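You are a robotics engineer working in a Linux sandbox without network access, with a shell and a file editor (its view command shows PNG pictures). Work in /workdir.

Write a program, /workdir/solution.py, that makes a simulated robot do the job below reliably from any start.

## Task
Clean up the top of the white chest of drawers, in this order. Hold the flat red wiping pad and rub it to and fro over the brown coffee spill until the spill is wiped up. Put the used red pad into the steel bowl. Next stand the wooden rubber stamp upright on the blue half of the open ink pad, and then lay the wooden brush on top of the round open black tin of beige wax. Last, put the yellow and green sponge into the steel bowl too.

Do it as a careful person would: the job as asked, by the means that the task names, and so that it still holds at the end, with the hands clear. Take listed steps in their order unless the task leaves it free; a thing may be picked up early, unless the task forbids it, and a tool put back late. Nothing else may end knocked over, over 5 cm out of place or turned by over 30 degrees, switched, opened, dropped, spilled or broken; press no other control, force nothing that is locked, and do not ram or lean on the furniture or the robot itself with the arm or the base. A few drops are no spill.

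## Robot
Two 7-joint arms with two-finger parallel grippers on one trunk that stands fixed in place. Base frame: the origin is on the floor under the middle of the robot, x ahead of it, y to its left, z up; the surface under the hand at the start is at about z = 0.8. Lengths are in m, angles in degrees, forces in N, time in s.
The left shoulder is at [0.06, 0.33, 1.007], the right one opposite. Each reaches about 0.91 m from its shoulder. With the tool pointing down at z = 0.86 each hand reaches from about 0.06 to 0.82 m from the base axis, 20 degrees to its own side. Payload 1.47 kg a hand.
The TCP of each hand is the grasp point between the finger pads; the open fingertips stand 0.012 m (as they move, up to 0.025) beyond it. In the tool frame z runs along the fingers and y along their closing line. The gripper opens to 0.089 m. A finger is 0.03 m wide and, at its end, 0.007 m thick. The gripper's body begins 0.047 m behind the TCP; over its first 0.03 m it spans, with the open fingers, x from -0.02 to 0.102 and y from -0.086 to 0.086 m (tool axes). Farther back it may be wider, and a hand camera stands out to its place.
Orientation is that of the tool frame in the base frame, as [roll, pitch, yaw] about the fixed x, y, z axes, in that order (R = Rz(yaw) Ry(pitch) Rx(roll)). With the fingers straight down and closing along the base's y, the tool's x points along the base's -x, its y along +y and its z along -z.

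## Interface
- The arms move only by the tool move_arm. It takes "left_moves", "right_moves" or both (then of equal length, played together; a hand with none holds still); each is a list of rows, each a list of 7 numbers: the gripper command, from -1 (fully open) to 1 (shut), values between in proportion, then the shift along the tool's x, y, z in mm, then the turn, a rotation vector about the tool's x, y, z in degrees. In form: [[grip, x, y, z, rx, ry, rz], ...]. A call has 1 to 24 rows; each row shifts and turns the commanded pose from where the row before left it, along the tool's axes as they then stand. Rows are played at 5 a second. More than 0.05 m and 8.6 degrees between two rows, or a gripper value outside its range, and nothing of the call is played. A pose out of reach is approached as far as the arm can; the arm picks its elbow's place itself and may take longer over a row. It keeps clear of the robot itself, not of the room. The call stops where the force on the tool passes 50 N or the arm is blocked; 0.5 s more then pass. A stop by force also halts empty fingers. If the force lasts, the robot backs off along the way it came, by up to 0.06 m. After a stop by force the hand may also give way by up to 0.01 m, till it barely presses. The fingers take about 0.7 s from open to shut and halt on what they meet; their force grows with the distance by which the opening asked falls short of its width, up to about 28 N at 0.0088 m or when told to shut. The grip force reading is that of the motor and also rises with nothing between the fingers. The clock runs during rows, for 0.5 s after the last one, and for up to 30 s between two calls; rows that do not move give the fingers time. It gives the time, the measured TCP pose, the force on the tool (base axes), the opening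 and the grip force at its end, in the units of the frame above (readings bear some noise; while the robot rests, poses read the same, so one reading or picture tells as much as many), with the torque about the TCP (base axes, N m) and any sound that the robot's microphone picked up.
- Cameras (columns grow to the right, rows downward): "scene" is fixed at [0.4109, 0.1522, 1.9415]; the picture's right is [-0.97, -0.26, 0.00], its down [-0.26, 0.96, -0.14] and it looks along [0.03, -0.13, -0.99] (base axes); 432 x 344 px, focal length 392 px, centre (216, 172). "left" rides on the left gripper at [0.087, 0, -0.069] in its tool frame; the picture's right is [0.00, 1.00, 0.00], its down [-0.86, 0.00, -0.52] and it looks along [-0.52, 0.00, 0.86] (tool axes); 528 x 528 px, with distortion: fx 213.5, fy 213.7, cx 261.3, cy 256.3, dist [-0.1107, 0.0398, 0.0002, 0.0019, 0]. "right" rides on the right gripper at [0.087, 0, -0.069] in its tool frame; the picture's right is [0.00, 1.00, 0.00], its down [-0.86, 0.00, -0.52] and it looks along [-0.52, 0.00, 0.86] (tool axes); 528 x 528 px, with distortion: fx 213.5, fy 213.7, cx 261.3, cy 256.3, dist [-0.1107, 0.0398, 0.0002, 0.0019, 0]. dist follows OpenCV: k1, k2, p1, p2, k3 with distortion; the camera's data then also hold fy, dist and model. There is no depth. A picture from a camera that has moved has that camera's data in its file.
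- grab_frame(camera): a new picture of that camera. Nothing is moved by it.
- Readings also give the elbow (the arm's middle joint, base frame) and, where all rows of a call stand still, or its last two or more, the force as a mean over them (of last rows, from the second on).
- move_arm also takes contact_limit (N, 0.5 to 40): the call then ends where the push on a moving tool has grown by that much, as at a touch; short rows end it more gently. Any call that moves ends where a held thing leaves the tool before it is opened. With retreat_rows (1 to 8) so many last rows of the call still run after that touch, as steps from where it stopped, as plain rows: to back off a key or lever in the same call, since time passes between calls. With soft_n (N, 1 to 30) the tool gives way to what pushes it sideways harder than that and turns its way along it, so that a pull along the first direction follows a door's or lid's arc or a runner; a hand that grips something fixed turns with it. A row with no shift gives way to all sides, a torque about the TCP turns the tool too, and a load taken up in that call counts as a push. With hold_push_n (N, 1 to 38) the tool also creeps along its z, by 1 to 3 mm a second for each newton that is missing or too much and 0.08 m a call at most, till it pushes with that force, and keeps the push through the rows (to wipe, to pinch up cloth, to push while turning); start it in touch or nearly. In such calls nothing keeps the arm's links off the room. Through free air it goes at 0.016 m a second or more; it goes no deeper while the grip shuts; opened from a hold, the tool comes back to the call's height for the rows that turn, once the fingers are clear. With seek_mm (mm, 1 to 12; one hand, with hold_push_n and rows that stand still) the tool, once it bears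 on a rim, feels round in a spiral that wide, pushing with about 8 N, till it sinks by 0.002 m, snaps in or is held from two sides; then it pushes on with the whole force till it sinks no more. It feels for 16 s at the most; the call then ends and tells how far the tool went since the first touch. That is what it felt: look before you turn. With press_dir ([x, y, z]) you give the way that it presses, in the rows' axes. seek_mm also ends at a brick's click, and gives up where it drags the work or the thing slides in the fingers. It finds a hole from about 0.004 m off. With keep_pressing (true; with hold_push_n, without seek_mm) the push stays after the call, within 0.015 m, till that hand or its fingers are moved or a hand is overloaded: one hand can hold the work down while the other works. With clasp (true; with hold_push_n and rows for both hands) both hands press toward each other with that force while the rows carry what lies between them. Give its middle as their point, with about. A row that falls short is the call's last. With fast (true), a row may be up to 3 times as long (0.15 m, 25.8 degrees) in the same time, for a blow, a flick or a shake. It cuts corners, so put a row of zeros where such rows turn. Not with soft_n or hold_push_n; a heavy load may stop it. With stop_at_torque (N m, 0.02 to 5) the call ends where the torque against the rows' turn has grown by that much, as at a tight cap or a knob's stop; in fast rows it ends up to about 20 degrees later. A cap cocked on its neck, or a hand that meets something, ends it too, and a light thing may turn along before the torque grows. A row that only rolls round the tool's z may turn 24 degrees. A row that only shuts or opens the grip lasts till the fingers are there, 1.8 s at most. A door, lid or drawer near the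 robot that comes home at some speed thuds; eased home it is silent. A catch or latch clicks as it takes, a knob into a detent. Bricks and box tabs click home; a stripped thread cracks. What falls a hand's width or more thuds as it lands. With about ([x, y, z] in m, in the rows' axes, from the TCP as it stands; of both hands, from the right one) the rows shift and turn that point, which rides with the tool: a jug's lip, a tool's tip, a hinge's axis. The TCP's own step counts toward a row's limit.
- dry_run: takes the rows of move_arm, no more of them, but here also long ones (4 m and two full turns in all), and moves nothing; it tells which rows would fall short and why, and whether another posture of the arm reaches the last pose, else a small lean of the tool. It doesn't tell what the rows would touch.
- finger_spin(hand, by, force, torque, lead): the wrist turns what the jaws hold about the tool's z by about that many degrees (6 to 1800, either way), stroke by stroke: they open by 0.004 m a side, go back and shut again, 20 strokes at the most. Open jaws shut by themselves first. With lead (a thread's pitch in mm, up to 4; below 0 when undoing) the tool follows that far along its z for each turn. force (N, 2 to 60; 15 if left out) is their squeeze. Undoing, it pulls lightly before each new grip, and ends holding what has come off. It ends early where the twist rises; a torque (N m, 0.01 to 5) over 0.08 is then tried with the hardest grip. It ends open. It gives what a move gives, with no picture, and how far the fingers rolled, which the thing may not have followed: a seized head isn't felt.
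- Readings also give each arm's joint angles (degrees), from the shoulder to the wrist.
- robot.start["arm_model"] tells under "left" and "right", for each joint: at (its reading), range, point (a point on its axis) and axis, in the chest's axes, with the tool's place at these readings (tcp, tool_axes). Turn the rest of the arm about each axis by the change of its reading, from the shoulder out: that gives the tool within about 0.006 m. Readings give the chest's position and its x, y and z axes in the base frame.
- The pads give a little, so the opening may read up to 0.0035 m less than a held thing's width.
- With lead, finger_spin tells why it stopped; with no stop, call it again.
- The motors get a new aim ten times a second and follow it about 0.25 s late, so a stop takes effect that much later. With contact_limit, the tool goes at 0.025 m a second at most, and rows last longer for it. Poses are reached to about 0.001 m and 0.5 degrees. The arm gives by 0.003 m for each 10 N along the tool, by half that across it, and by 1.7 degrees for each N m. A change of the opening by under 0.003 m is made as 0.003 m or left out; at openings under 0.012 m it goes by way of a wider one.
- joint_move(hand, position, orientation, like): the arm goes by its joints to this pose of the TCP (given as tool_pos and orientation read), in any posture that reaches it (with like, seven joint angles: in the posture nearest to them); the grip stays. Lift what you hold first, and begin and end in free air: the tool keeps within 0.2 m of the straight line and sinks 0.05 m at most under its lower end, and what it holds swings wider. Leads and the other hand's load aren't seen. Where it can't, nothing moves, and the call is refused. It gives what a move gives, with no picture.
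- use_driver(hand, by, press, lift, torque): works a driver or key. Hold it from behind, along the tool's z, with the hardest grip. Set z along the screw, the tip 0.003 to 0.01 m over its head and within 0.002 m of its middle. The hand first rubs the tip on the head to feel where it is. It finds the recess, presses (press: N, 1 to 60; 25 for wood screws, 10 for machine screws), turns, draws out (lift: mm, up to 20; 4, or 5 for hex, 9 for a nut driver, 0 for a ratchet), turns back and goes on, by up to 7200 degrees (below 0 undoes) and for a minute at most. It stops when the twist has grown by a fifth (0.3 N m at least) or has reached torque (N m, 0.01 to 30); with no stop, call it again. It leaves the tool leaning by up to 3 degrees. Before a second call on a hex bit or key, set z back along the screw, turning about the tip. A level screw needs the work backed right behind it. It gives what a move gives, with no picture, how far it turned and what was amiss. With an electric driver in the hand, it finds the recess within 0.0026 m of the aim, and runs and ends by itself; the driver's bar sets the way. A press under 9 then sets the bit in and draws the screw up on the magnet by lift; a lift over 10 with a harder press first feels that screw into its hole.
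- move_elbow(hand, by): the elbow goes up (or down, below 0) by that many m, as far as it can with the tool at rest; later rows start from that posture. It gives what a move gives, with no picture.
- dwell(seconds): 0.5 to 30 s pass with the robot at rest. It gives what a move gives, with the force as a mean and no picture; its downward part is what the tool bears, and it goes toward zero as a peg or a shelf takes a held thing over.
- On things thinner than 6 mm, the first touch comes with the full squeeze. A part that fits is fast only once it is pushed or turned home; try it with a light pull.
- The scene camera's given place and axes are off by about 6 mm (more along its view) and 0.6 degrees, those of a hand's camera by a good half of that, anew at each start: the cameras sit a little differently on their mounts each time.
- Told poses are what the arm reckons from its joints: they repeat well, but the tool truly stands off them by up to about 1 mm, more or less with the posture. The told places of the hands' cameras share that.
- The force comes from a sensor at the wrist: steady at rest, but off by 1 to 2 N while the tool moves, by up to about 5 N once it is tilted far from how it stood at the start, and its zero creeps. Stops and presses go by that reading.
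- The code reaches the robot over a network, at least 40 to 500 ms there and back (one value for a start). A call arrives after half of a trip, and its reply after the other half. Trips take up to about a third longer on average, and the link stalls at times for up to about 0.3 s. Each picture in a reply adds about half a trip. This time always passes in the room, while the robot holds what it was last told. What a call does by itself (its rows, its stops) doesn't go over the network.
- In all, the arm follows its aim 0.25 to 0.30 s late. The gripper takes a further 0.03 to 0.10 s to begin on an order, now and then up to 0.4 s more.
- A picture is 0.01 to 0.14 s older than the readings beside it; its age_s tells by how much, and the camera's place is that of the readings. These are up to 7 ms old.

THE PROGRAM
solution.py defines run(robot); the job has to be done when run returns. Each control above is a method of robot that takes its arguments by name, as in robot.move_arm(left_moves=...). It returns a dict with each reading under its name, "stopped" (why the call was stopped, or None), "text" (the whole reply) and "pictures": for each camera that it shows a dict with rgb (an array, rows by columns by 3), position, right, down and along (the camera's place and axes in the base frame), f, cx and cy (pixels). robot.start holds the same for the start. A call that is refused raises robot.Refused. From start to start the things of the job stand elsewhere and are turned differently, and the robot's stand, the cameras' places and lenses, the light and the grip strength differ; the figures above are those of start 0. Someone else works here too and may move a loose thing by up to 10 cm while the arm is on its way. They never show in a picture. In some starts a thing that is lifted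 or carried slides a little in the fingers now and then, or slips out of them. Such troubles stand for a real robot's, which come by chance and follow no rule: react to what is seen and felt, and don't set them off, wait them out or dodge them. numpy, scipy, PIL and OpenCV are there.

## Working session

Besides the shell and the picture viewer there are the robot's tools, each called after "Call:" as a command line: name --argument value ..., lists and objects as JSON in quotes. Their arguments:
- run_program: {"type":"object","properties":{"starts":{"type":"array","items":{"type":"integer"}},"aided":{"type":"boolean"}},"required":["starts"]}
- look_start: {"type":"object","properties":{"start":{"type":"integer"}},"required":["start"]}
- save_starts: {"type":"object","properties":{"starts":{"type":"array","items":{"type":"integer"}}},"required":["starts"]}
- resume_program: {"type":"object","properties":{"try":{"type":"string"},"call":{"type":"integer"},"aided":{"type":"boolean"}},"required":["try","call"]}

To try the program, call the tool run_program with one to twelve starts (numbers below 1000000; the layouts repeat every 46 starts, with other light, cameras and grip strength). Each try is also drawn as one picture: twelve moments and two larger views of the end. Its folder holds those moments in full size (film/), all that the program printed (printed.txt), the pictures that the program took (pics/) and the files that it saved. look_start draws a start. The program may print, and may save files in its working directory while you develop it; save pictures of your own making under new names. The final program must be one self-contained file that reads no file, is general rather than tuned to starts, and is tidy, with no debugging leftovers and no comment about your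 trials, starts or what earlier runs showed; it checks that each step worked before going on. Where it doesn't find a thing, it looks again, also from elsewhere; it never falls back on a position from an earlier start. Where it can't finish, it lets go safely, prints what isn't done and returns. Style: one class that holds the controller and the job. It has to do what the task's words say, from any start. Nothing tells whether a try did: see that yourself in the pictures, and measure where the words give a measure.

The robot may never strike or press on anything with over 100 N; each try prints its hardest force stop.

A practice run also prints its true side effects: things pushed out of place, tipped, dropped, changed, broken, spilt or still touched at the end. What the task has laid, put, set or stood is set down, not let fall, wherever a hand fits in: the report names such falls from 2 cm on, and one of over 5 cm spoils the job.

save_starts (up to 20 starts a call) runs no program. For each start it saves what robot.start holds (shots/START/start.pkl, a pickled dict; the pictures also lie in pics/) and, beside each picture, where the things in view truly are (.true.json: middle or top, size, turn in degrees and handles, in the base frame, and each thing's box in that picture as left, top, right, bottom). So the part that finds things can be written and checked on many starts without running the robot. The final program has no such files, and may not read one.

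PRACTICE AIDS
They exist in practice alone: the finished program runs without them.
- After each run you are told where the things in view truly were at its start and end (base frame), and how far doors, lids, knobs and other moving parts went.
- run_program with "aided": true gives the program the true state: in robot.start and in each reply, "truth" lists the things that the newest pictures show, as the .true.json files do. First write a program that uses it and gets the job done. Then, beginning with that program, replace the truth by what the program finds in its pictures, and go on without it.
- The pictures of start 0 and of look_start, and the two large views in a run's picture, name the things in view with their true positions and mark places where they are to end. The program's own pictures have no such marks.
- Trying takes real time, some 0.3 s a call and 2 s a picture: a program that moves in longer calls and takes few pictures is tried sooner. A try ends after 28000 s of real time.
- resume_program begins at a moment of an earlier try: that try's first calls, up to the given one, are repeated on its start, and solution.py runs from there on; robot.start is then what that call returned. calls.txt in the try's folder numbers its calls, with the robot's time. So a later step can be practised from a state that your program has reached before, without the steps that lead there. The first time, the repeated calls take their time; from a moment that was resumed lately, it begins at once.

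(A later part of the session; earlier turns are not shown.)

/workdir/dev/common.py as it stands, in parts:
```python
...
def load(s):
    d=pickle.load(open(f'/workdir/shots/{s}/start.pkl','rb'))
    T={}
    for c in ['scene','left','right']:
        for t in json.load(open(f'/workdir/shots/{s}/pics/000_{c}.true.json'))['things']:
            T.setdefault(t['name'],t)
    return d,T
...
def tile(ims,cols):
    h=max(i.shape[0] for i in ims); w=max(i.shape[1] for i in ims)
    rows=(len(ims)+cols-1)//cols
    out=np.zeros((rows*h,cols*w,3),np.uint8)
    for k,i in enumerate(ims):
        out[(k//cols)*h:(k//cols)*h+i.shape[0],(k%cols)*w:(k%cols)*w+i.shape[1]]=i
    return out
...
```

```bash
cd /workdir; python3 -c "
import sys; sys.path.insert(0,'dev')
from common import *
import numpy as np
d,T=load(0)
for k,v in d.items():
    if k=='pictures':
        for c,p in v.items(): print(c,{a:(b if a!='rgb' else b.shape) for a,b in p.items()})
    else: print(k,v)
for k,v in T.items(): print(k,v)
"; cat runs/010_start0/printed.txt | tail -30; ls runs/010_start0 runs/010_start0/pics | head -60
```

```text
stopped None
text t: 0.0
left_tool_pos: [0.3657, 0.1402, 1.2167]
left_orientation: [-180.0, 0.0, -180.0]
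left_ft_force: [0.0, 0.0, 0.0]
left_wrist_torque: [0.0, 0.0, 0.0]
left_finger_gap: 0.0887
left_grasp_force: 0.1
left_joint angles: [58.5, -17.0, -19.9, 91.2, -5.9, 104.7, -142.1]
left_elbow: [0.0549, 0.3722, 1.302]
right_tool_pos: [0.3717, -0.1227, 1.1668]
right_orientation: [-180.0, 0.0, -180.0]
right_ft_force: [0.0, 0.0, 0.0]
right_wrist_torque: [0.0, 0.0, 0.0]
right_finger_gap: 0.0887
right_grasp_force: 0.1
right_joint angles: [55.1, -17.8, -16.7, 101.2, -5.1, 95.9, -141.3]
right_elbow: [0.0482, -0.373, 1.301]
chest position: [0.0001, 0.0001, 1.007]
chest axes: [[1.0, -0.0002, 0.0], [0.0002, 1.0, 0.0], [0.0, 0.0, 1.0]]
t 0.0
left_tool_pos [0.3657, 0.1402, 1.2167]
left_orientation [-180.0, 0.0, -180.0]
left_ft_force [0.0, 0.0, 0.0]
left_wrist_torque [0.0, 0.0, 0.0]
left_finger_gap 0.0887
left_grasp_force 0.1
left_joint angles [58.5, -17.0, -19.9, 91.2, -5.9, 104.7, -142.1]
left_elbow [0.0549, 0.3722, 1.302]
right_tool_pos [0.3717, -0.1227, 1.1668]
right_orientation [-180.0, 0.0, -180.0]
right_ft_force [0.0, 0.0, 0.0]
right_wrist_torque [0.0, 0.0, 0.0]
right_finger_gap 0.0887
right_grasp_force 0.1
right_joint angles [55.1, -17.8, -16.7, 101.2, -5.1, 95.9, -141.3]
right_elbow [0.0482, -0.373, 1.301]
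chest position [0.0001, 0.0001, 1.007]
chest axes [[1.0, -0.0002, 0.0], [0.0002, 1.0, 0.0], [0.0, 0.0, 1.0]]
scene {'position': array([0.4109, 0.1522, 1.9415]), 'right': array([-0.9663, -0.2574,  0.    ]), 'down': array([-0.255 ,  0.9574, -0.1357]), 'along': array([ 0.0349, -0.1312, -0.9907]), 'f': 392.1, 'cx': 216.0, 'cy': 172.0, 'age_s': 0.098, 'rgb': (344, 432, 3)}
right {'position': array([ 0.2849, -0.1229,  1.237 ]), 'right': array([1.9e-03, 1.0e+00, 6.0e-04]), 'down': array([ 0.8557, -0.0019,  0.5174]), 'along': array([ 5.174e-01, -5.000e-04, -8.557e-01]), 'f': 213.5, 'cx': 261.3, 'cy': 256.3, 'fy': 213.7, 'dist': array([-0.1107,  0.0398,  0.0002,  0.0019,  0.    ]), 'model': 'radial', 'age_s': 0.024, 'rgb': (528, 528, 3)}
left {'position': array([0.2793, 0.14  , 1.2862]), 'right': array([1.4e-03, 1.0e+00, 1.0e-04]), 'down': array([ 0.8558, -0.0012,  0.5173]), 'along': array([ 5.173e-01, -7.000e-04, -8.558e-01]), 'f': 213.5, 'cx': 261.3, 'cy': 256.3, 'fy': 213.7, 'dist': array([-0.1107,  0.0398,  0.0002,  0.0019,  0.    ]), 'model': 'radial', 'age_s': 0.042, 'rgb': (528, 528, 3)}
arm_model {'left': {'at': [58.51, -17.02, -19.89, 91.23, -5.91, 104.74, -142.07], 'range': [[-175.0, 175.0], [-116.0, 118.0], [-175.0, 175.0], [-3.0, 181.0], [-175.0, 175.0], [-95.0, 178.0], [-175.0, 175.0]], 'point': [[0.06, 0.33, 0.0], [0.06, 0.33, 0.0], [0.0152, 0.4031, 0.2802], [0.0551, 0.3722, 0.2946], [0.3058, 0.1871, 0.4564], [0.3058, 0.1871, 0.4564], [0.3658, 0.1403, 0.3594]], 'axis': [[0.0, 0.0, -1.0], [0.8527, 0.5223, 0.0], [0.1529, -0.2496, -0.9562], [0.6319, 0.7686, -0.0996], [-0.7629, 0.5942, -0.2547], [0.6145, 0.7889, -0.0001], [-0.0001, 0.0002, 1.0]], 'slides': [False, False, False, False, False, False, False], 'tcp': [0.3658, 0.1403, 0.2096], 'tool_axes': [[-1.0, -0.0003, -0.0001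], [-0.0003, 1.0, -0.0002], [0.0001, -0.0002, -1.0]]}, 'right': {'at': [55.14, -17.82, -16.67, 101.15, -5.05, 95.91, -141.3], 'range': [[-175.0, 175.0], [-116.0, 118.0], [-175.0, 175.0], [-3.0, 181.0], [-175.0, 175.0], [-95.0, 178.0], [-175.0, 175.0]], 'point': [[0.06, -0.33, 0.0], [0.06, -0.33, 0.0], [0.0088, -0.4036, 0.2789], [0.0485, -0.3729, 0.2943], [0.3124, -0.1702, 0.4066], [0.3124, -0.1702, 0.4066], [0.3717, -0.1227, 0.3096]], 'axis': [[0.0, 0.0, 1.0], [-0.8205, 0.5716, 0.0], [-0.1749, -0.2511, 0.952], [-0.6299, 0.7717, 0.0878], [0.7763, 0.6219, 0.1035], [-0.6252, 0.7804, 0.0002], [0.0002, 0.0005, -1.0]], 'slides': [False, False, False, False, False, False, False], 'tcp': [0.3718, -0.1226, 0.1598], 'tool_axes': [[-1.0, 0.0001, -0.0002], [0.0001, 1.0, 0.0005], [0.0002, 0.0005, -1.0]]}}
scouring pad {'name': 'scouring pad', 'centre': [0.431, -0.134, 0.805], 'size': [0.15, 0.1, 0.009], 'yaw': 123.0, 'tilt': 0, 'foot_top_z': [0.8, 0.809], 'box': [212, 99, 259, 155]}
steel bowl {'name': 'steel bowl', 'centre': [0.693, -0.281, 0.848], 'size': [0.226, 0.223, 0.096], 'yaw': 95.0, 'tilt': 0, 'foot_top_z': [0.8, 0.896], 'box': [120, 8, 200, 85]}
rubber stamp {'name': 'rubber stamp', 'centre': [0.434, 0.168, 0.839], 'size': [0.062, 0.032, 0.078], 'yaw': 62.0, 'tilt': 0, 'foot_top_z': [0.8, 0.878], 'handles': [[0.434, 0.168, 0.861]], 'box': [197, 215, 216, 238]}
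ink pad {'name': 'ink pad', 'centre': [0.603, 0.147, 0.807], 'size': [0.11, 0.072, 0.014], 'yaw': -173.0, 'tilt': 0, 'foot_top_z': [0.8, 0.814], 'box': [132, 189, 174, 219]}
pale wax brush {'name': 'pale wax brush', 'centre': [0.613, -0.071, 0.818], 'size': [0.036, 0.12, 0.036], 'yaw': 113.0, 'tilt': 0, 'foot_top_z': [0.8, 0.836], 'box': [148, 121, 191, 140]}
open tin of shoe wax {'name': 'open tin of shoe wax', 'centre': [0.789, 0.064, 0.809], 'size': [0.076, 0.076, 0.018], 'yaw': 11.0, 'tilt': 0, 'foot_top_z': [0.8, 0.818], 'box': [86, 146, 113, 173]}
sponge {'name': 'sponge', 'centre': [0.604, 0.326, 0.816], 'corners': [[0.657, 0.334, 0.817], [0.576, 0.372, 0.803], [0.551, 0.318, 0.817], [0.632, 0.28, 0.829]], 'top_z': 0.832, 'box': [114, 247, 154, 286]}
proofer spray trigger {'name': 'proofer spray trigger', 'centre': [0.43, -0.301, 0.98], 'handles': [[0.43, -0.294, 0.975]], 'moves': 'turns', 'axis': [-1.0, 0.0, 0.0], 'pivot': [0.43, -0.305, 1.003], 'now': -0.0, 'shut_open': [0.0, 20.0]}
proofer spray {'name': 'proofer spray', 'centre': [0.43, -0.332, 0.912], 'size': [0.099, 0.052, 0.225], 'yaw': -90.0, 'tilt': 0, 'foot_top_z': [0.8, 1.025], 'box': [244, 16, 268, 74]}
chest axes: [[1.0, 0.0, 0.0], [0.0, 1.0, 0.0], [0.0, 0.0, 1.0]]
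t=50.6 right [0.6146, -0.0709, 0.8353] [-180.0, -34.9, 23.0] F [-0.3, 0.3, 0.5] T [-0.02, -0.12, -0.06] gap 0.036 gf 27.4 q [14.1, 25.7, 4.8, 120.3, -53.0, -1.1, 48.1] stop stopped in row 16 (right hand): the force on the tool changed by as much as was asked; the commanded pose now lies on the row's line, as far along as the tool got []
t=51.7 right [0.6146, -0.0709, 0.8353] [-180.0, -34.9, 22.9] F [-0.1, 0.3, 0.3] T [-0.01, -0.06, -0.02] gap 0.0447 gf 0.0 q [14.0, 25.7, 4.8, 120.3, -53.0, -1.1, 48.1] stop None []
t=53.0 right [0.6141, -0.0715, 0.9456] [180.0, -34.8, 23.0] F [-0.1, 0.3, 0.3] T [-0.02, -0.05, -0.04] gap 0.0447 gf 0.1 q [-8.7, 13.2, 33.1, 121.5, -27.4, 13.8, 23.2] stop None []
    pale wax brush {'centre': [0.614, -0.071, 0.818], 'yaw': 113.0, 'tilt': 0, 'foot_top_z': [0.8, 0.836]}
t=55.8 right [0.4202, -0.14, 0.9998] [179.1, -60.0, 80.6] F [0.2, 1.0, 0.6] T [-0.13, -0.06, -0.05] gap 0.0887 gf 0.2 q [-102.5, 61.6, 111.2, 155.3, -1.8, 26.9, -68.7] stop None []
t=61.0 left [0.4207, 0.2003, 1.0005] [179.9, 0.1, 61.8] F [-0.5, 0.0, 0.2] T [-0.01, -0.07, 0.0] gap 0.0887 gf 0.0 q [146.5, -23.4, -109.1, 98.5, 157.1, -74.6, -76.0] stop None []
t=62.1 left [0.4337, 0.1682, 0.9298] [-179.8, -0.1, 62.2] F [-0.4, 0.2, 0.2] T [-0.04, -0.06, 0.0] gap 0.0887 gf 0.1 q [156.9, -32.6, -113.5, 101.0, 147.8, -68.4, -65.0] stop None []
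t=63.5 left [0.4336, 0.1681, 0.8641] [-179.9, -0.1, 62.2] F [-0.1, -0.1, 0.4] T [0.03, 0.0, 0.0] gap 0.0887 gf 0.0 q [157.9, -38.6, -114.4, 107.2, 139.6, -61.6, -57.9] stop None []
t=65.8 left [0.4336, 0.1681, 0.8645] [-179.9, -0.1, 62.2] F [-0.1, 0.1, 0.2] T [0.0, -0.02, 0.0] gap 0.0313 gf 28.0 q [157.8, -38.6, -114.3, 107.2, 139.7, -61.6, -57.9] stop None []
    rubber stamp {'centre': [0.434, 0.168, 0.839], 'yaw': 62.0, 'tilt': 0, 'foot_top_z': [0.8, 0.878]}
t=67.3 left [0.4344, 0.1679, 0.9213] [-179.9, -0.1, 62.2] F [0.1, 0.0, -0.8] T [0.0, 0.01, 0.0] gap 0.0313 gf 27.9 q [155.5, -35.3, -110.3, 102.2, 144.3, -68.5, -61.9] stop None []
    rubber stamp {'centre': [0.435, 0.168, 0.895], 'yaw': 62.0, 'tilt': 0, 'foot_top_z': [0.856, 0.934]}
t=69.7 left [0.5685, 0.1509, 0.9188] [179.7, -0.3, 17.7] F [-0.2, -0.5, -0.4] T [0.06, -0.03, 0.0] gap 0.0313 gf 27.7 q [175.2, -68.3, -100.2, 54.1, 113.3, -94.4, -113.9] stop None []
t=71.3 left [0.5743, 0.1512, 0.9056] [179.6, -0.3, 17.8] F [-0.1, -0.1, -0.5] T [0.03, -0.01, 0.0] gap 0.0313 gf 27.4 q [175.7, -71.2, -97.6, 52.7, 109.3, -95.0, -114.1] stop None []
t=72.8 left [0.5743, 0.1512, 0.9057] [179.6, -0.3, 17.9] F [-0.4, 0.0, 0.1] T [0.0, -0.06, 0.0] gap 0.0664 gf 0.1 q [175.7, -71.2, -97.6, 52.7, 109.4, -95.0, -114.1] stop None []
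t=73.8 left [0.5748, 0.1518, 0.9088] [179.1, -0.8, 17.8] F [-0.3, 0.0, 0.1] T [0.01, -0.04, 0.0] gap 0.0664 gf 0.0 q [175.0, -70.8, -97.3, 53.9, 109.4, -94.5, -113.6] stop None []
    rubber stamp {'centre': [0.59, 0.146, 0.853], 'yaw': 20.0, 'tilt': 0, 'foot_top_z': [0.814, 0.892]}
t=77.4 left [0.5937, 0.2736, 0.9706] [179.5, -0.3, 112.9] F [-0.3, 0.0, 0.2] T [0.02, -0.05, 0.0] gap 0.0887 gf 0.0 q [174.4, -58.9, -131.0, 36.1, 138.9, -94.8, -46.3] stop None []
t=79.1 left [0.6042, 0.3253, 0.8372] [179.5, -0.2, 112.7] F [0.0, -0.6, 2.1] T [0.01, 0.0, 0.01] gap 0.0887 gf 0.1 q [163.5, -60.4, -136.7, 57.7, 141.1, -74.1, -46.6] stop None []
t=80.8 left [0.605, 0.3255, 0.8402] [179.1, 0.0, 113.0] F [-0.3, -0.2, 8.5] T [0.0, -0.08, 0.07] gap 0.0557 gf 7.2 q [163.3, -60.1, -136.4, 57.9, 141.0, -73.9, -46.2] stop None []
t=82.8 left [0.6056, 0.3257, 0.8416] [179.5, 0.1, 113.1] F [-0.3, -0.4, 11.6] T [0.03, -0.06, 0.06] gap 0.0423 gf 9.3 q [163.4, -60.6, -136.1, 56.7, 141.0, -74.7, -46.6] stop None []
t=84.7 left [0.6047, 0.3254, 0.8451] [179.3, 0.1, 112.7] F [-3.0, -1.1, 17.2] T [-0.05, 0.05, -0.05] gap 0.0128 gf 16.6 q [163.2, -60.2, -135.7, 57.2, 140.8, -74.9, -46.7] stop None []
{'name': 'sponge', 'centre': [0.606, 0.327, 0.815], 'corners': [[0.65, 0.328, 0.82], [0.578, 0.375, 0.818], [0.564, 0.324, 0.818], [0.632, 0.278, 0.816]], 'top_z': 0.833}
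t=86.0 left [0.6036, 0.325, 0.8902] [179.6, -0.3, 112.7] F [-0.1, -0.2, -0.6] T [-0.01, -0.01, 0.01] gap 0.0 gf 2.5 q [163.8, -59.4, -132.2, 51.7, 139.5, -82.0, -47.5] stop None []
{'name': 'sponge', 'centre': [0.602, 0.34, 0.846], 'corners': [[0.651, 0.331, 0.855], [0.59, 0.393, 0.86], [0.555, 0.343, 0.855], [0.613, 0.291, 0.822]], 'top_z': 0.882}
t=88.9 left [0.6042, 0.3262, 0.8657] [179.5, -0.3, 112.7] F [-0.2, 0.8, 0.9] T [-0.02, -0.07, 0.03] gap 0.0 gf 2.9 q [163.7, -59.7, -134.9, 54.5, 140.8, -78.2, -47.4] stop stopped in row 8 (left hand): the force on the tool changed by as much as was asked; the commanded pose now lies on the row's line, as far along as the tool got []
t=90.4 left [0.6038, 0.3264, 0.8657] [179.5, -0.4, 112.8] F [-0.3, 0.0, -0.3] T [0.0, -0.04, 0.02] gap 0.0887 gf 0.1 q [163.5, -59.5, -134.8, 54.9, 140.8, -78.0, -47.2] stop None []
t=91.6 left [0.6042, 0.3264, 0.9504] [179.5, -0.3, 112.8] F [-0.4, 0.1, 0.0] T [-0.01, -0.05, 0.0] gap 0.0887 gf 0.0 q [169.0, -61.5, -129.6, 35.0, 136.7, -93.7, -51.9] stop None []
{'name': 'sponge', 'centre': [0.568, 0.35, 0.816], 'corners': [[0.621, 0.342, 0.829], [0.554, 0.402, 0.803], [0.514, 0.357, 0.803], [0.581, 0.297, 0.829]], 'top_z': 0.832}
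runs/010_start0:
calls.txt
film
film.png
pics
printed.txt
solution.py

runs/010_start0/pics:
000_left.json
000_left.png
000_right.json
000_right.png
000_scene.json
000_scene.png
007_left.json
007_left.png
009_left.json
009_left.png
012_left.json
012_left.png
014_left.json
014_left.png
017_left.json
017_left.png
021_left.json
021_left.png
023_left.json
023_left.png
028_left.json
028_left.png
029_right.json
029_right.png
032_right.json
032_right.png
034_right.json
034_right.png
035_left.json
035_left.png
042_right.json
042_right.png
048_left.json
048_left.png
050_right.json
050_right.png
052_right.json
052_right.png
053_left.json
053_left.png
056_left.json
056_left.png
057_right.json
057_right.png
061_right.json
061_right.png
064_left.json
064_left.png
067_left.json
067_left.png
070_left.json
```

View /workdir/view/top0.png

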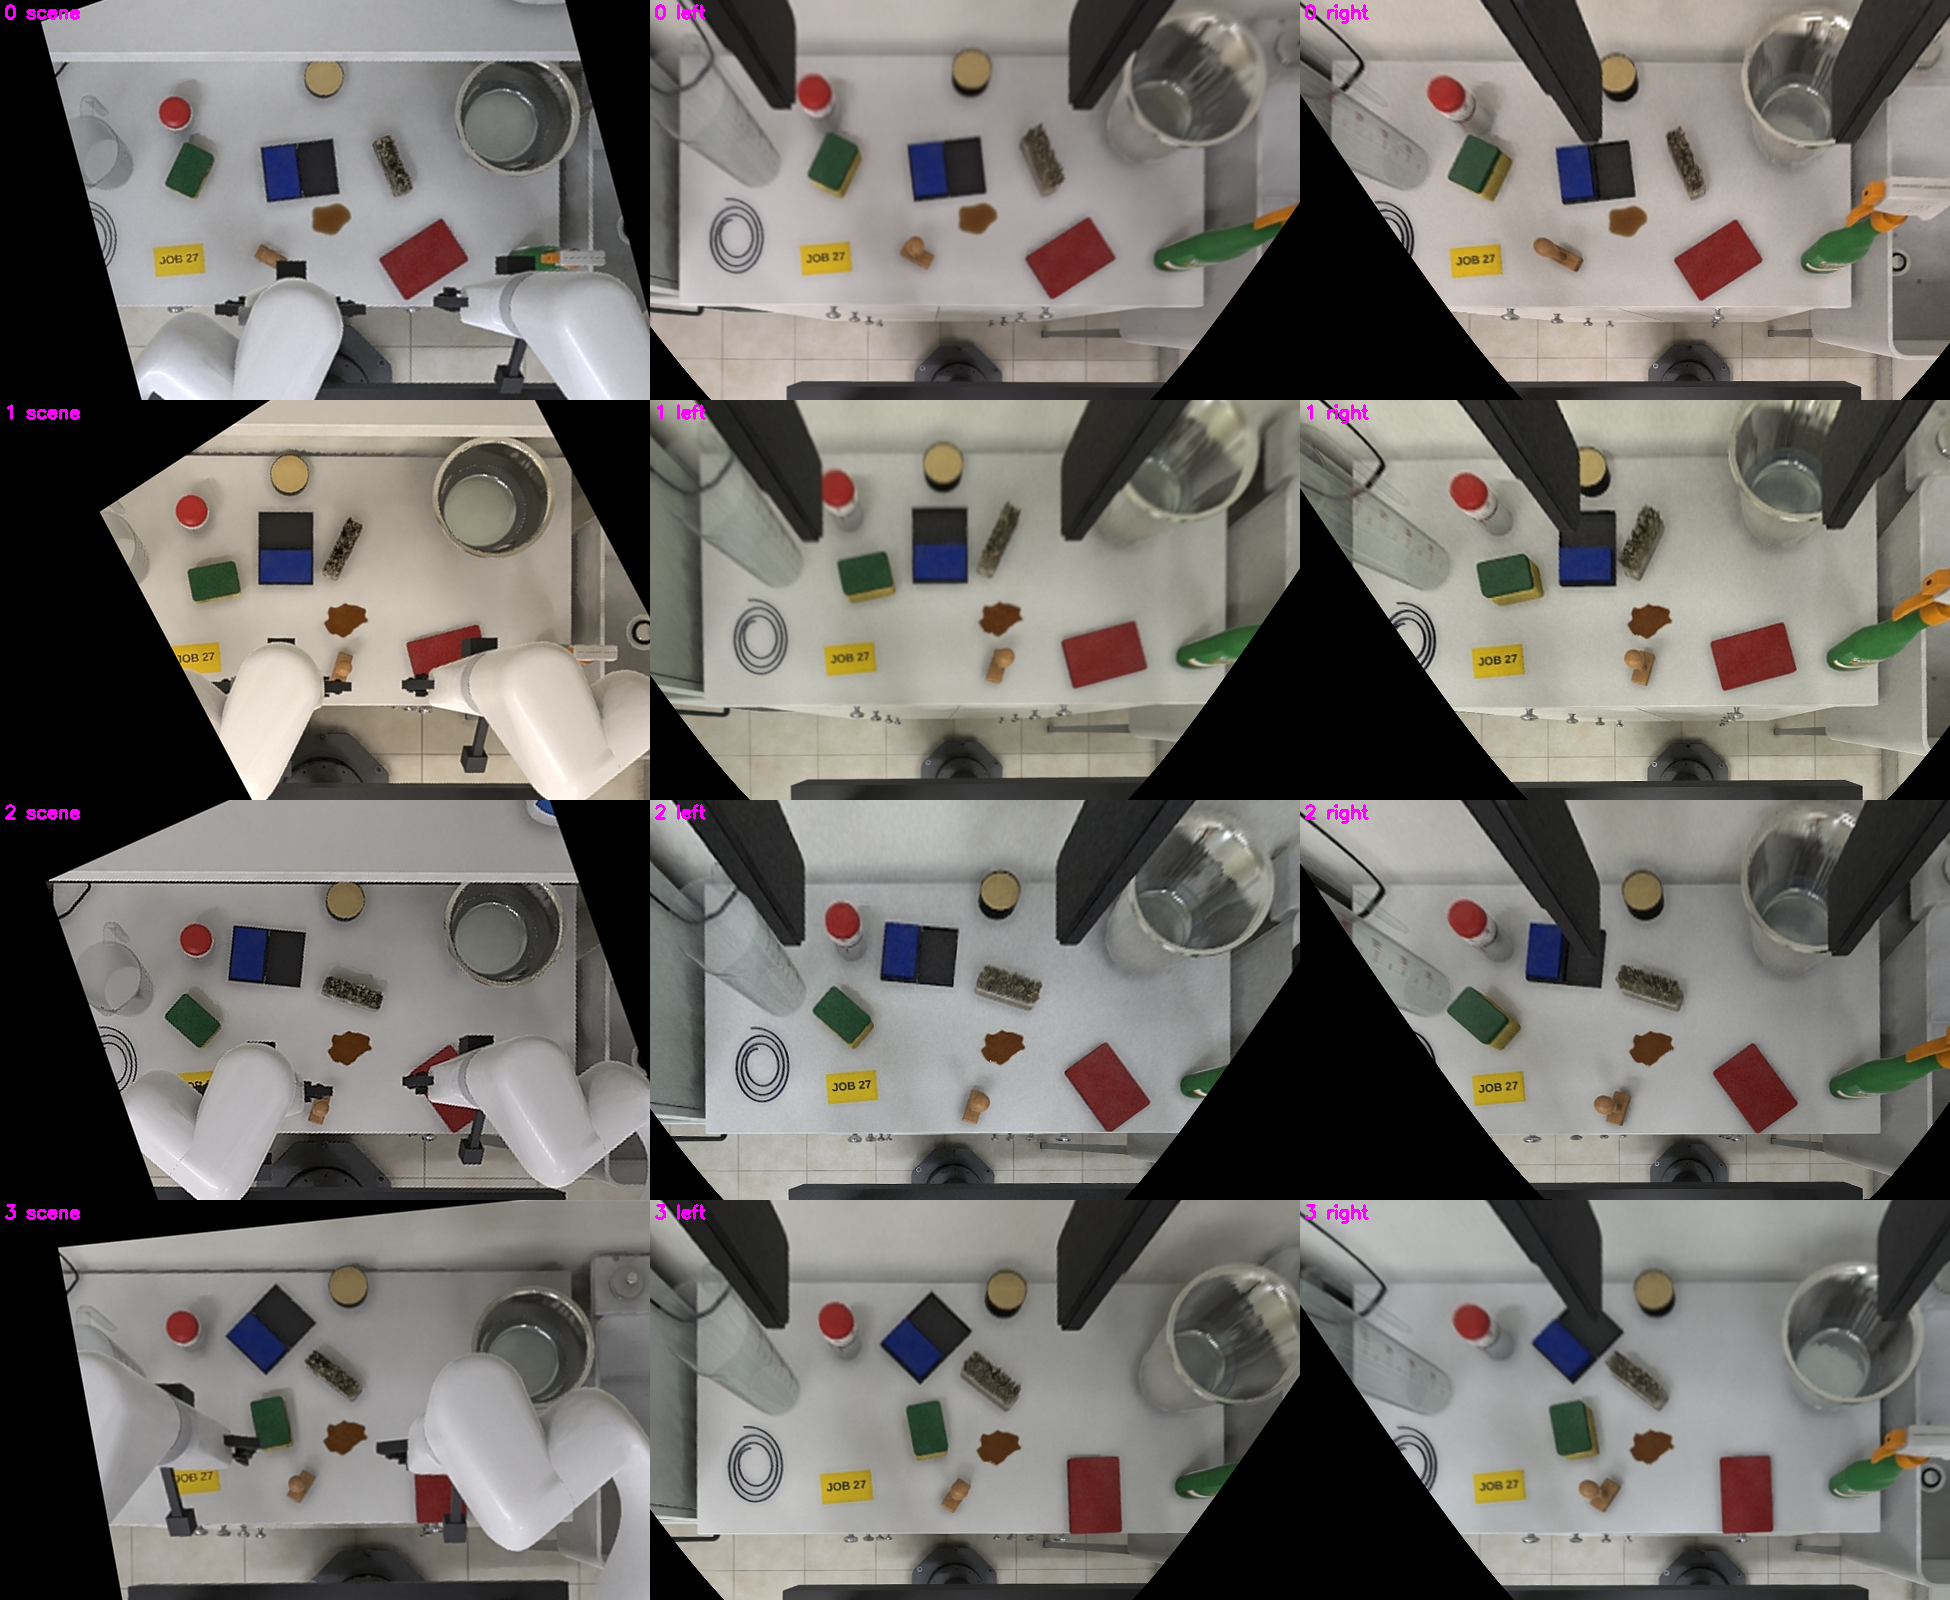

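View /workdir/start0/pics/000_right.png

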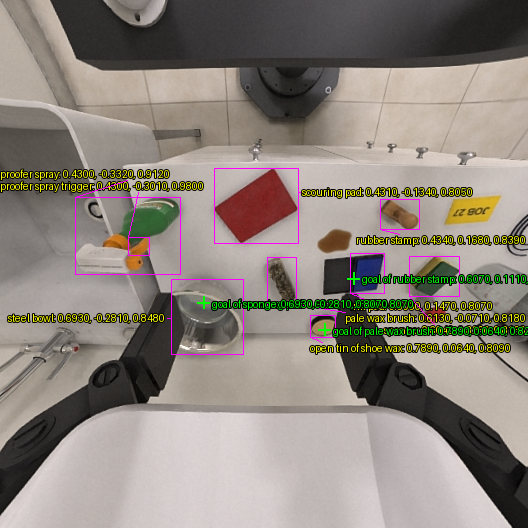

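```bash
mkdir -p /workdir/dev && cd /workdir/dev && cat > k2.py <<'EOF'
import numpy as np, math
from scipy.spatial.transform import Rotation as Rot
np.set_printoptions(precision=3,suppress=True,linewidth=200)
def ori(yaw,tilt=0,roll=0):
    return Rot.from_euler('ZYX',[yaw,-tilt,roll],degrees=True).as_matrix()@np.diag([1.,-1,-1])
class Arm:
    def __init__(s,start,h):
        m=start['arm_model'][h]; s.h=h
        s.at=np.radians(m['at']); s.lim=np.radians(m['range'])
        s.axis=np.array(m['axis']); s.axis/=np.linalg.norm(s.axis,axis=1)[:,None]
        s.point=np.array(m['point'])+start['chest position']; s.tcp=np.array(m['tcp'])+start['chest position']
        s.tool=np.array(m['tool_axes']).T
        s.K=np.array([np.cross(np.eye(3),a) for a in s.axis])
    def fk(s,q):
        n=len(q); R=np.tile(np.eye(3),(n,1,1)); t=np.zeros((n,3)); P=np.empty((n,7,3)); A=np.empty((n,7,3))
        d=q-s.at
        for i in range(7):
            P[:,i]=R@s.point[i]+t; A[:,i]=R@s.axis[i]
            R=R@(np.eye(3)+np.sin(d[:,i,None,None])*s.K[i]+(1-np.cos(d[:,i,None,None]))*(s.K[i]@s.K[i]))
            t=P[:,i]-R@s.point[i]
        return R@s.tcp+t,R@s.tool,P,A
    def natural(s,p,yaw):
        sg=-s.axis[0][2]*-1
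        b=math.atan2(p[1]-s.point[0][1],p[0]-s.point[0][0])
        return b
    def ik(s,q,p,R,it=60,pull=0.0):
        for _ in range(it):
            t,Q,P,A=s.fk(q)
            e=np.c_[p-t,0.3*Rot.from_matrix(R@Q.transpose(0,2,1)).as_rotvec()]
            e*=np.minimum(1,0.08/(np.linalg.norm(e,axis=1,keepdims=True)+1e-9))
            J=np.concatenate([np.cross(A,t[:,None]-P),0.3*A],2).transpose(0,2,1)
            z=-pull*q*[0,0,1,0,0.5,0,0]
            e=e-(J@z[...,None])[...,0]
            q=q+z+(J.transpose(0,2,1)@np.linalg.solve(J@J.transpose(0,2,1)+1e-4*np.eye(6),e[...,None]))[...,0]
            q=np.clip(q,s.lim[:,0],s.lim[:,1])
        t,Q,P,A=s.fk(q)
        return q,np.linalg.norm(p-t,axis=1)
    def solve(s,p,a):
        sg=s.axis[0][2]; b=math.atan2(p[1]-s.point[0][1],p[0]-s.point[0][0])
        y=(math.radians(a[0])-b+math.pi)%(2*math.pi)-math.pi
        q=np.array([[sg*b,0.2,0,1.6,0,1.4,-sg*y]])
        q,e=s.ik(q,np.array([p]),ori(*a)[None],50,0.2); q,e=s.ik(q,np.array([p]),ori(*a)[None],8)
        return np.degrees(q[0]),e[0]
EOF
cat > t1.py <<'EOF'
from common import *
from k2 import *
d,T=load(0)
for h,sg in (('left',1),('right',-1)):
    A=Arm(d,h)
    for p,a in [([0.36,0.14*sg,1.2],(180,0)),([0.40,0.25*sg,1.12],(0,25)),([0.36,0.40*sg,1.15],(0,15)),([0.5,0.0,0.83],(0,0)),([0.5,0.0,0.83],(90,0)),([0.79,0.06,0.84],(-20*sg,40)),([0.79,0.06,0.84],(50*sg,40)),([0.3,0.2*sg,0.83],(40,0)),([0.45,0.1*sg,0.86],(0,45)),([0.45,0.1*sg,0.86],(0,-45))]:
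        q,e=A.solve(np.array(p),a); P=A.fk(np.radians(q)[None])[2][0]
        print(h,p,a,q.round(0),round(e,4),'elbow',P[3],'W',P[4])
EOF
python3 t1.py
```

```text
left [0.36, 0.14, 1.2] (180, 0) [  32.  -18.    0.   96.   -0.  102. -148.] 0.0 elbow [0.026 0.352 1.302] W [0.296 0.181 1.447]
left [0.4, 0.25, 1.12] (0, 25) [ 13. -44.   3. 137.  -5.  63.  17.] 0.0 elbow [-0.103  0.366  1.253] W [0.23  0.273 1.313]
left [0.36, 0.4, 1.15] (0, 15) [-14. -43.  -1. 127.   3.  81. -15.] 0.0 elbow [-0.096  0.293  1.258] W [0.225 0.38  1.369]
left [0.5, 0.0, 0.83] (0, 0) [ 37.  25.  -0. 108.  -0.  47.  37.] 0.0 elbow [0.196 0.228 1.252] W [0.439 0.046 1.077]
left [0.5, 0.0, 0.83] (90, 0) [ 37.  25.  -0. 108.  -0.  47. 127.] 0.0 elbow [0.196 0.228 1.252] W [0.439 0.046 1.077]
left [0.79, 0.06, 0.84] (-20, 40) [21. 50. -0. 83. -0.  7.  1.] 0.0 elbow [0.301 0.24  1.156] W [0.586 0.135 0.98 ]
left [0.79, 0.06, 0.84] (50, 40) [ 36.  80. -29.  23. -11.  73.  85.] 0.0167 elbow [0.314 0.174 1.015] W [ 0.613 -0.009  1.022]
left [0.3, 0.2, 0.83] (40, 0) [ 28. -26.   0. 167.  -0.  39.  68.] 0.0 elbow [-0.009  0.368  1.294] W [0.233 0.236 1.077]
left [0.45, 0.1, 0.86] (0, 45) [  34.   -3.    1.  147. -100.   24.  127.] 0.0 elbow [0.092 0.308 1.302] W [0.308 0.161 1.067]
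left [0.45, 0.1, 0.86] (0, -45) [ 20.  38.   3.  84.  14. 100.  20.] 0.0 elbow [0.269 0.253 1.204] W [0.574 0.126 1.085]
right [0.36, -0.14, 1.2] (180, 0) [  32.  -18.    0.   96.   -0.  102. -148.] 0.0 elbow [ 0.026 -0.352  1.302] W [ 0.296 -0.181  1.447]
right [0.4, -0.25, 1.12] (0, 25) [ 13. -44.   3. 137.  -5.  63.  17.] 0.0 elbow [-0.103 -0.366  1.253] W [ 0.23  -0.272  1.313]
right [0.36, -0.4, 1.15] (0, 15) [-14. -43.  -1. 127.   3.  81. -15.] 0.0 elbow [-0.096 -0.292  1.258] W [ 0.225 -0.38   1.369]
right [0.5, 0.0, 0.83] (0, 0) [ 37.  25.  -0. 108.  -0.  47.  37.] 0.0 elbow [ 0.196 -0.228  1.252] W [ 0.439 -0.046  1.077]
right [0.5, 0.0, 0.83] (90, 0) [ 37.  25.  -0. 108.  -0.  47. -53.] 0.0 elbow [ 0.196 -0.228  1.252] W [ 0.439 -0.045  1.077]
right [0.79, 0.06, 0.84] (20, 40) [32. 61. -6. 61. -6. 18. 16.] 0.0 elbow [ 0.302 -0.185  1.102] W [ 0.596 -0.033  0.982]
right [0.79, 0.06, 0.84] (-50, 40) [ 54.  56. -26.  70. -12.  57.  94.] 0.1494 elbow [ 0.236 -0.125  1.132] W [0.52  0.048 1.018]
right [0.3, -0.2, 0.83] (40, 0) [ 28. -26.   0. 167.  -0.  39. -12.] 0.0 elbow [-0.009 -0.368  1.294] W [ 0.233 -0.236  1.077]
right [0.45, -0.1, 0.86] (0, 45) [  34.   -3.    1.  147. -100.   24.  127.] 0.0 elbow [ 0.092 -0.308  1.302] W [ 0.308 -0.161  1.067]
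right [0.45, -0.1, 0.86] (0, -45) [ 20.  38.   3.  84.  14. 100.  20.] 0.0 elbow [ 0.269 -0.253  1.204] W [ 0.574 -0.125  1.085]
```

```bash
cd /workdir/dev && cat > e8.py <<'EOF'
def run(robot):
    A={h:Arm(robot.start,h) for h in ('left','right')}
    def jm(h,p,a,q=None):
        if q is None: q,e=A[h].solve(np.array(p),a)
        o=Rot.from_matrix(ori(*a)).as_euler('xyz',degrees=True)
        try:
            r=robot.joint_move(hand=h,position=list(p),orientation=o.tolist(),like=list(map(float,q)))
        except robot.Refused as e:
            print('refused',e); return
        print(h,p,a,'like',np.round(q,1),'\n   t',r['t'],r[h+'_joint angles'],r[h+'_tool_pos'],r[h+'_orientation'],r['stopped'])
        return r
    r=jm('left',[0.36,0.40,1.15],(0,15)); print(r['text'])
    jm('right',[0.40,-0.25,1.12],(0,25))
    jm('right',[0.5,0.0,0.98],(90,0))
    jm('right',[0.5,0.0,0.98],(-90,0))
    jm('right',[0.72,0.0,0.95],(20,40))
    jm('right',[0.45,-0.1,1.0],(0,45))
    q,e=A['right'].solve(np.array([0.5,-0.1,1.0]),(0,0))
    jm('right',[0.5,-0.1,1.0],(0,0),q)
    q2=np.radians(q+[-40,0,40,0,0,0,0])[None]
    q2,e=A['right'].ik(q2,np.array([[0.5,-0.1,1.0]]),ori(0,0)[None])
    jm('right',[0.5,-0.1,1.0],(0,0),np.degrees(q2[0]))
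    r=robot.dry_run(right_moves=[[-1,400,0,0,0,0,0]]); print(r)
EOF
cat k2.py e8.py > ../solution.py
```

```text
(no output)
```

Call:
run_program --starts '[0]' --aided true

```text
start 0: the program ran to its end; ended at 23 s after 9 calls; force stops 0; side effects: scouring pad was laid on the spill, not wiped over it; picture: runs/011_start0/film.png
truly, at the start (base frame, m): scouring pad middle [0.431, -0.134, 0.805], turned 123.0 degrees; steel bowl middle [0.693, -0.281, 0.848], turned 95.0 degrees; rubber stamp middle [0.434, 0.168, 0.839], turned 62.0 degrees; ink pad middle [0.603, 0.147, 0.807], turned -173.0 degrees; pale wax brush middle [0.613, -0.071, 0.818], turned 113.0 degrees; open tin of shoe wax middle [0.789, 0.064, 0.809], turned 11.0 degrees; sponge middle [0.604, 0.326, 0.816]; proofer spray trigger middle [0.43, -0.301, 0.98], turned to -0.0 degrees (shut 0.0, open 20.0); proofer spray middle [0.43, -0.332, 0.912], turned -90.0 degrees
truly, at the end (base frame, m): scouring pad middle [0.431, -0.134, 0.805], turned 123.0 degrees; steel bowl middle [0.693, -0.281, 0.848], turned 95.0 degrees; rubber stamp middle [0.434, 0.168, 0.839], turned 62.0 degrees; ink pad middle [0.603, 0.147, 0.807], turned -173.0 degrees; pale wax brush middle [0.613, -0.071, 0.818], turned 113.0 degrees; open tin of shoe wax middle [0.789, 0.064, 0.809], turned 11.0 degrees; sponge middle [0.604, 0.326, 0.816]; proofer spray trigger middle [0.43, -0.301, 0.98], turned to -0.0 degrees (shut 0.0, open 20.0); proofer spray middle [0.43, -0.332, 0.912], turned -90.0 degrees; ink pad lid middle [0.611, 0.074, 0.802], turned to 180.0 degrees (shut 0.0, open 180.0); top right supply chest drawer middle [0.521, -0.137, 0.68], slid to 0.0 (shut 0.0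, open 0.393); job card middle [0.43, 0.35, 0.801], turned -85.0 degrees; navy shoelace middle [0.473, 0.527, 0.802]; measuring jug middle [0.635, 0.49, 0.872], turned 0.0 degrees
truly, parts that move: proofer spray trigger turns from 0 (shut) to 20 (open) degrees: -0 at the start, -0 to -0 on the way, -0 at the end; ink pad lid turns from 0 (shut) to 180 (open) degrees: 180 at the start, 180 to 180 on the way, 180 at the end; top right supply chest drawer slides from 0 (shut) to 393 (open) mm: 0 at the start, 0 to 0 on the way, 0 at the end; dial turns from 0 (shut) to 355 (open) degrees: 0 at the start, 0 to 0 on the way, 0 at the end
 hand would fall short': 'row 1 (row 1: the arm is stretched; short by 0.201 m and 0.0 degrees; no clear posture reaches the last pose from here)', 'truth': [{'name': 'scouring pad', 'centre': [0.431, -0.134, 0.805], 'size': [0.15, 0.1, 0.009], 'yaw': 123.0, 'tilt': 0, 'foot_top_z': [0.8, 0.809]}, {'name': 'steel bowl', 'centre': [0.693, -0.281, 0.848], 'size': [0.226, 0.223, 0.096], 'yaw': 95.0, 'tilt': 0, 'foot_top_z': [0.8, 0.896]}, {'name': 'rubber stamp', 'centre': [0.434, 0.168, 0.839], 'size': [0.062, 0.032, 0.078], 'yaw': 62.0, 'tilt': 0, 'foot_top_z': [0.8, 0.878], 'handles': [[0.434, 0.168, 0.861]]}, {'name': 'ink pad', 'centre': [0.603, 0.147, 0.807], 'size': [0.11, 0.072, 0.014], 'yaw': -173.0, 'tilt': 0, 'foot_top_z': [0.8, 0.814]}, {'name': 'pale wax brush', 'centre': [0.613, -0.071, 0.818], 'size': [0.036, 0.12, 0.036], 'yaw': 113.0, 'tilt': 0, 'foot_top_z': [0.8, 0.836]}, {'name': 'open tin of shoe wax', 'centre': [0.789, 0.064, 0.809], 'size': [0.076, 0.076, 0.018], 'yaw': 11.0, 'tilt': 0, 'foot_top_z': [0.8, 0.818]}, {'name': 'sponge', 'centre': [0.604, 0.326, 0.816], 'corners': [[0.657, 0.334, 0.817], [0.576, 0.372, 0.803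], [0.551, 0.318, 0.817], [0.632, 0.28, 0.829]], 'top_z': 0.832}, {'name': 'proofer spray trigger', 'centre': [0.43, -0.301, 0.98], 'handles': [[0.43, -0.294, 0.975]], 'moves': 'turns', 'axis': [-1.0, 0.0, 0.0], 'pivot': [0.43, -0.305, 1.003], 'now': -0.0, 'shut_open': [0.0, 20.0]}, {'name': 'proofer spray', 'centre': [0.43, -0.332, 0.912], 'size': [0.099, 0.052, 0.225], 'yaw': -90.0, 'tilt': 0, 'foot_top_z': [0.8, 1.025]}, {'name': 'ink pad lid', 'centre': [0.611, 0.074, 0.802], 'handles': [[0.616, 0.039, 0.805]], 'moves': 'turns', 'axis': [0.99, 0.12, 0.0], 'pivot': [0.607, 0.11, 0.808], 'now': 180.0, 'shut_open': [0.0, 180.0]}, {'name': 'top right supply chest drawer', 'centre': [0.521, -0.137, 0.68], 'handles': [[0.326, -0.137, 0.698]], 'moves': 'slides', 'axis': [-1.0, 0.0, 0.0], 'now': 0.0, 'shut_open': [0.0, 0.393]}, {'name': 'job card', 'centre': [0.43, 0.35, 0.801], 'size': [0.1, 0.06, 0.002], 'yaw': -85.0, 'tilt': 0, 'foot_top_z': [0.8, 0.802]}, {'name': 'navy shoelace', 'centre': [0.473, 0.527, 0.802], 'corners': [[0.547, 0.551, 0.802], [0.436, 0.573, 0.802], [0.404, 0.515, 0.802], [0.505, 0.482, 0.802]], 'top_z': 0.802}, {'name': 'measuring jug', 'centre': [0.635, 0.49, 0.872], 'size': [0.173, 0.12, 0.145], 'yaw': 0.0, 'tilt': 0, 'foot_top_z': [0.8, 0.945], 'handles': [[0.715, 0.49, 0.88]]}], 'pictures': {}}
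```

```bash
cd /workdir; cut -c1-260 runs/011_start0/printed.txt | head -60; cat runs/011_start0/calls.txt | cut -c1-200
```

```text
left [0.36, 0.4, 1.15] (0, 15) like [-13.9 -42.8  -1.4 127.    3.   81.3 -15.1] 
   t 3.3 [-13.4, -42.7, -1.7, 126.9, 2.6, 81.3, -14.6] [0.3602, 0.4006, 1.1501] [180.0, -15.0, 0.2] None
t: 3.3
left_tool_pos: [0.3602, 0.4006, 1.1501]
left_orientation: [180.0, -15.0, 0.2]
left_ft_force: [0.0, -0.2, -0.4]
left_wrist_torque: [0.04, -0.02, 0.0]
left_finger_gap: 0.0887
left_grasp_force: 0.0
left_joint angles: [-13.4, -42.7, -1.7, 126.9, 2.6, 81.3, -14.6]
left_elbow: [-0.0959, 0.295, 1.2582]
right_tool_pos: [0.3718, -0.1227, 1.1668]
right_orientation: [-180.0, 0.0, -180.0]
right_ft_force: [0.1, 0.0, 0.1]
right_wrist_torque: [0.01, 0.01, 0.0]
right_finger_gap: 0.0887
right_grasp_force: 0.0
right_joint angles: [55.1, -17.8, -16.7, 101.2, -5.1, 95.9, -141.3]
right_elbow: [0.0482, -0.373, 1.301]
chest position: [0.0001, 0.0001, 1.007]
chest axes: [[1.0, 0.0, 0.0], [0.0, 1.0, 0.0], [0.0, 0.0, 1.0]]
right [0.4, -0.25, 1.12] (0, 25) like [ 13.4 -44.3   2.8 137.2  -5.2  63.   17.2] 
   t 7.3 [12.7, -44.2, 3.3, 137.0, -4.7, 63.2, 16.9] [0.4001, -0.2501, 1.1202] [-180.0, -24.8, -0.2] None
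right [0.5, 0.0, 0.98] (90, 0) like [ 36.9  14.9  -0.   95.9  -0.   69.1 -53.1] 
   t 9.7 [35.5, 14.9, 1.7, 96.0, -0.6, 69.0, -52.9] [0.4998, 0.0004, 0.9803] [179.9, 0.1, 90.2] None
right [0.5, 0.0, 0.98] (-90, 0) like [ 36.9  14.9  -0.   96.   -0.   69.1 126.9] 
   t 14.1 [37.8, 15.0, -1.2, 95.9, 0.5, 69.1, 126.4] [0.5001, -0.0001, 0.9796] [179.9, 0.1, -89.8] None
right [0.72, 0.0, 0.95] (20, 40) like [31.5 31.8 -5.6 94.  -7.9 14.8 14.7] 
   t 17.3 [30.5, 31.9, -4.5, 93.9, -9.3, 14.8, 15.5] [0.7202, 0.0002, 0.9494] [180.0, -40.0, 20.1] None
right [0.45, -0.1, 1.0] (0, 45) like [ 16.9 -24.9  18.1 149.1 -47.1  23.6  74.6] 
   t 19.3 [15.9, -25.2, 19.0, 149.4, -46.2, 23.1, 74.0] [0.4493, -0.1, 0.9998] [-179.7, -45.0, -0.1] None
right [0.5, -0.1, 1.0] (0, 0) like [ 27.6   4.   -0.  106.8  -0.   69.3  27.6] 
   t 21.1 [20.9, 4.0, 6.9, 106.8, -0.4, 69.2, 28.0] [0.5004, -0.0999, 0.9994] [-179.9, 0.0, 0.0] None
right [0.5, -0.1, 1.0] (0, 0) like [-11.3   5.2  40.4 106.7  -3.6  69.4  30.3] 
   t 22.9 [-8.5, 4.8, 37.5, 106.9, -3.3, 69.1, 30.2] [0.4999, -0.0997, 0.9999] [180.0, -0.2, -0.1] None
{'stopped': None, 'text': 'right hand would fall short: row 1 (row 1: the arm is stretched; short by 0.201 m and 0.0 degrees; no clear posture reaches the last pose from here)', 'right hand would fall short': 'row 1 (row 1: the arm is stretched; short by 0.201
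1 3.3 s joint_move
2 7.3 s joint_move
3 9.7 s joint_move
4 14.1 s joint_move
5 17.3 s joint_move
6 19.3 s joint_move
7 21.1 s joint_move
8 22.9 s joint_move
9 23.0 s dry_run
```

View /workdir/runs/011_start0/film.png

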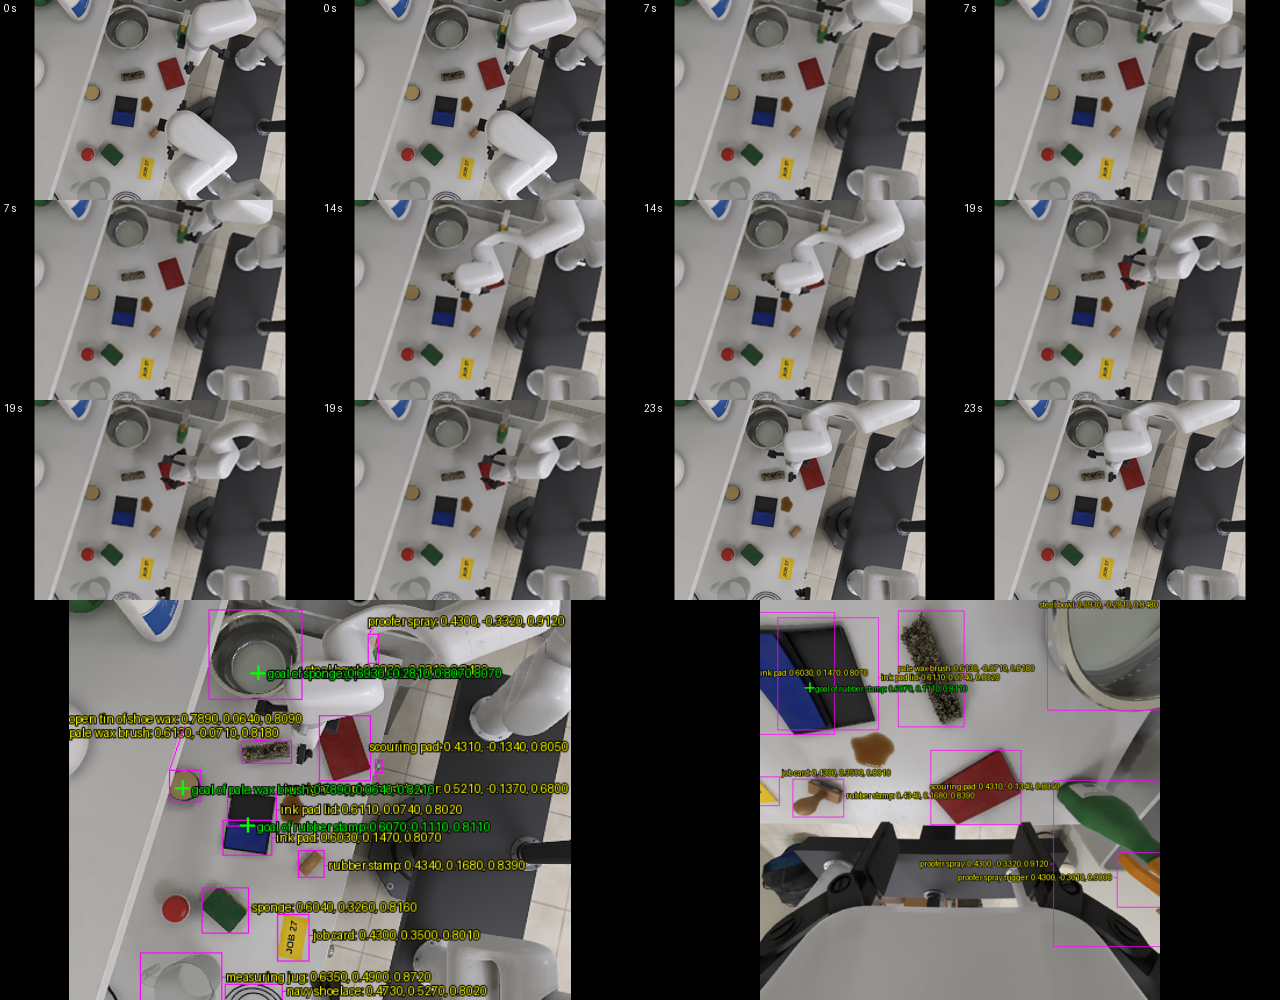

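```bash
cd /workdir/dev && cat > e9.py <<'EOF'
import pickle
def run(robot):
    A={h:Arm(robot.start,h) for h in ('left','right')}
    out={'start':robot.start}
    for h,sg in (('left',1),('right',-1)):
        p=[0.40,0.28*sg,1.15]; a=(0,30)
        q,e=A[h].solve(np.array(p),a)
        o=Rot.from_matrix(ori(*a)).as_euler('xyz',degrees=True)
        r=robot.joint_move(hand=h,position=list(p),orientation=o.tolist(),like=list(map(float,q)))
    out['park']=r
    for h in ('left','right','scene'):
        out[h]=robot.grab_frame(camera=h)
    pickle.dump(out,open('survey.pkl','wb'))
EOF
cat k2.py e9.py > ../solution.py
```

```text
(no output)
```

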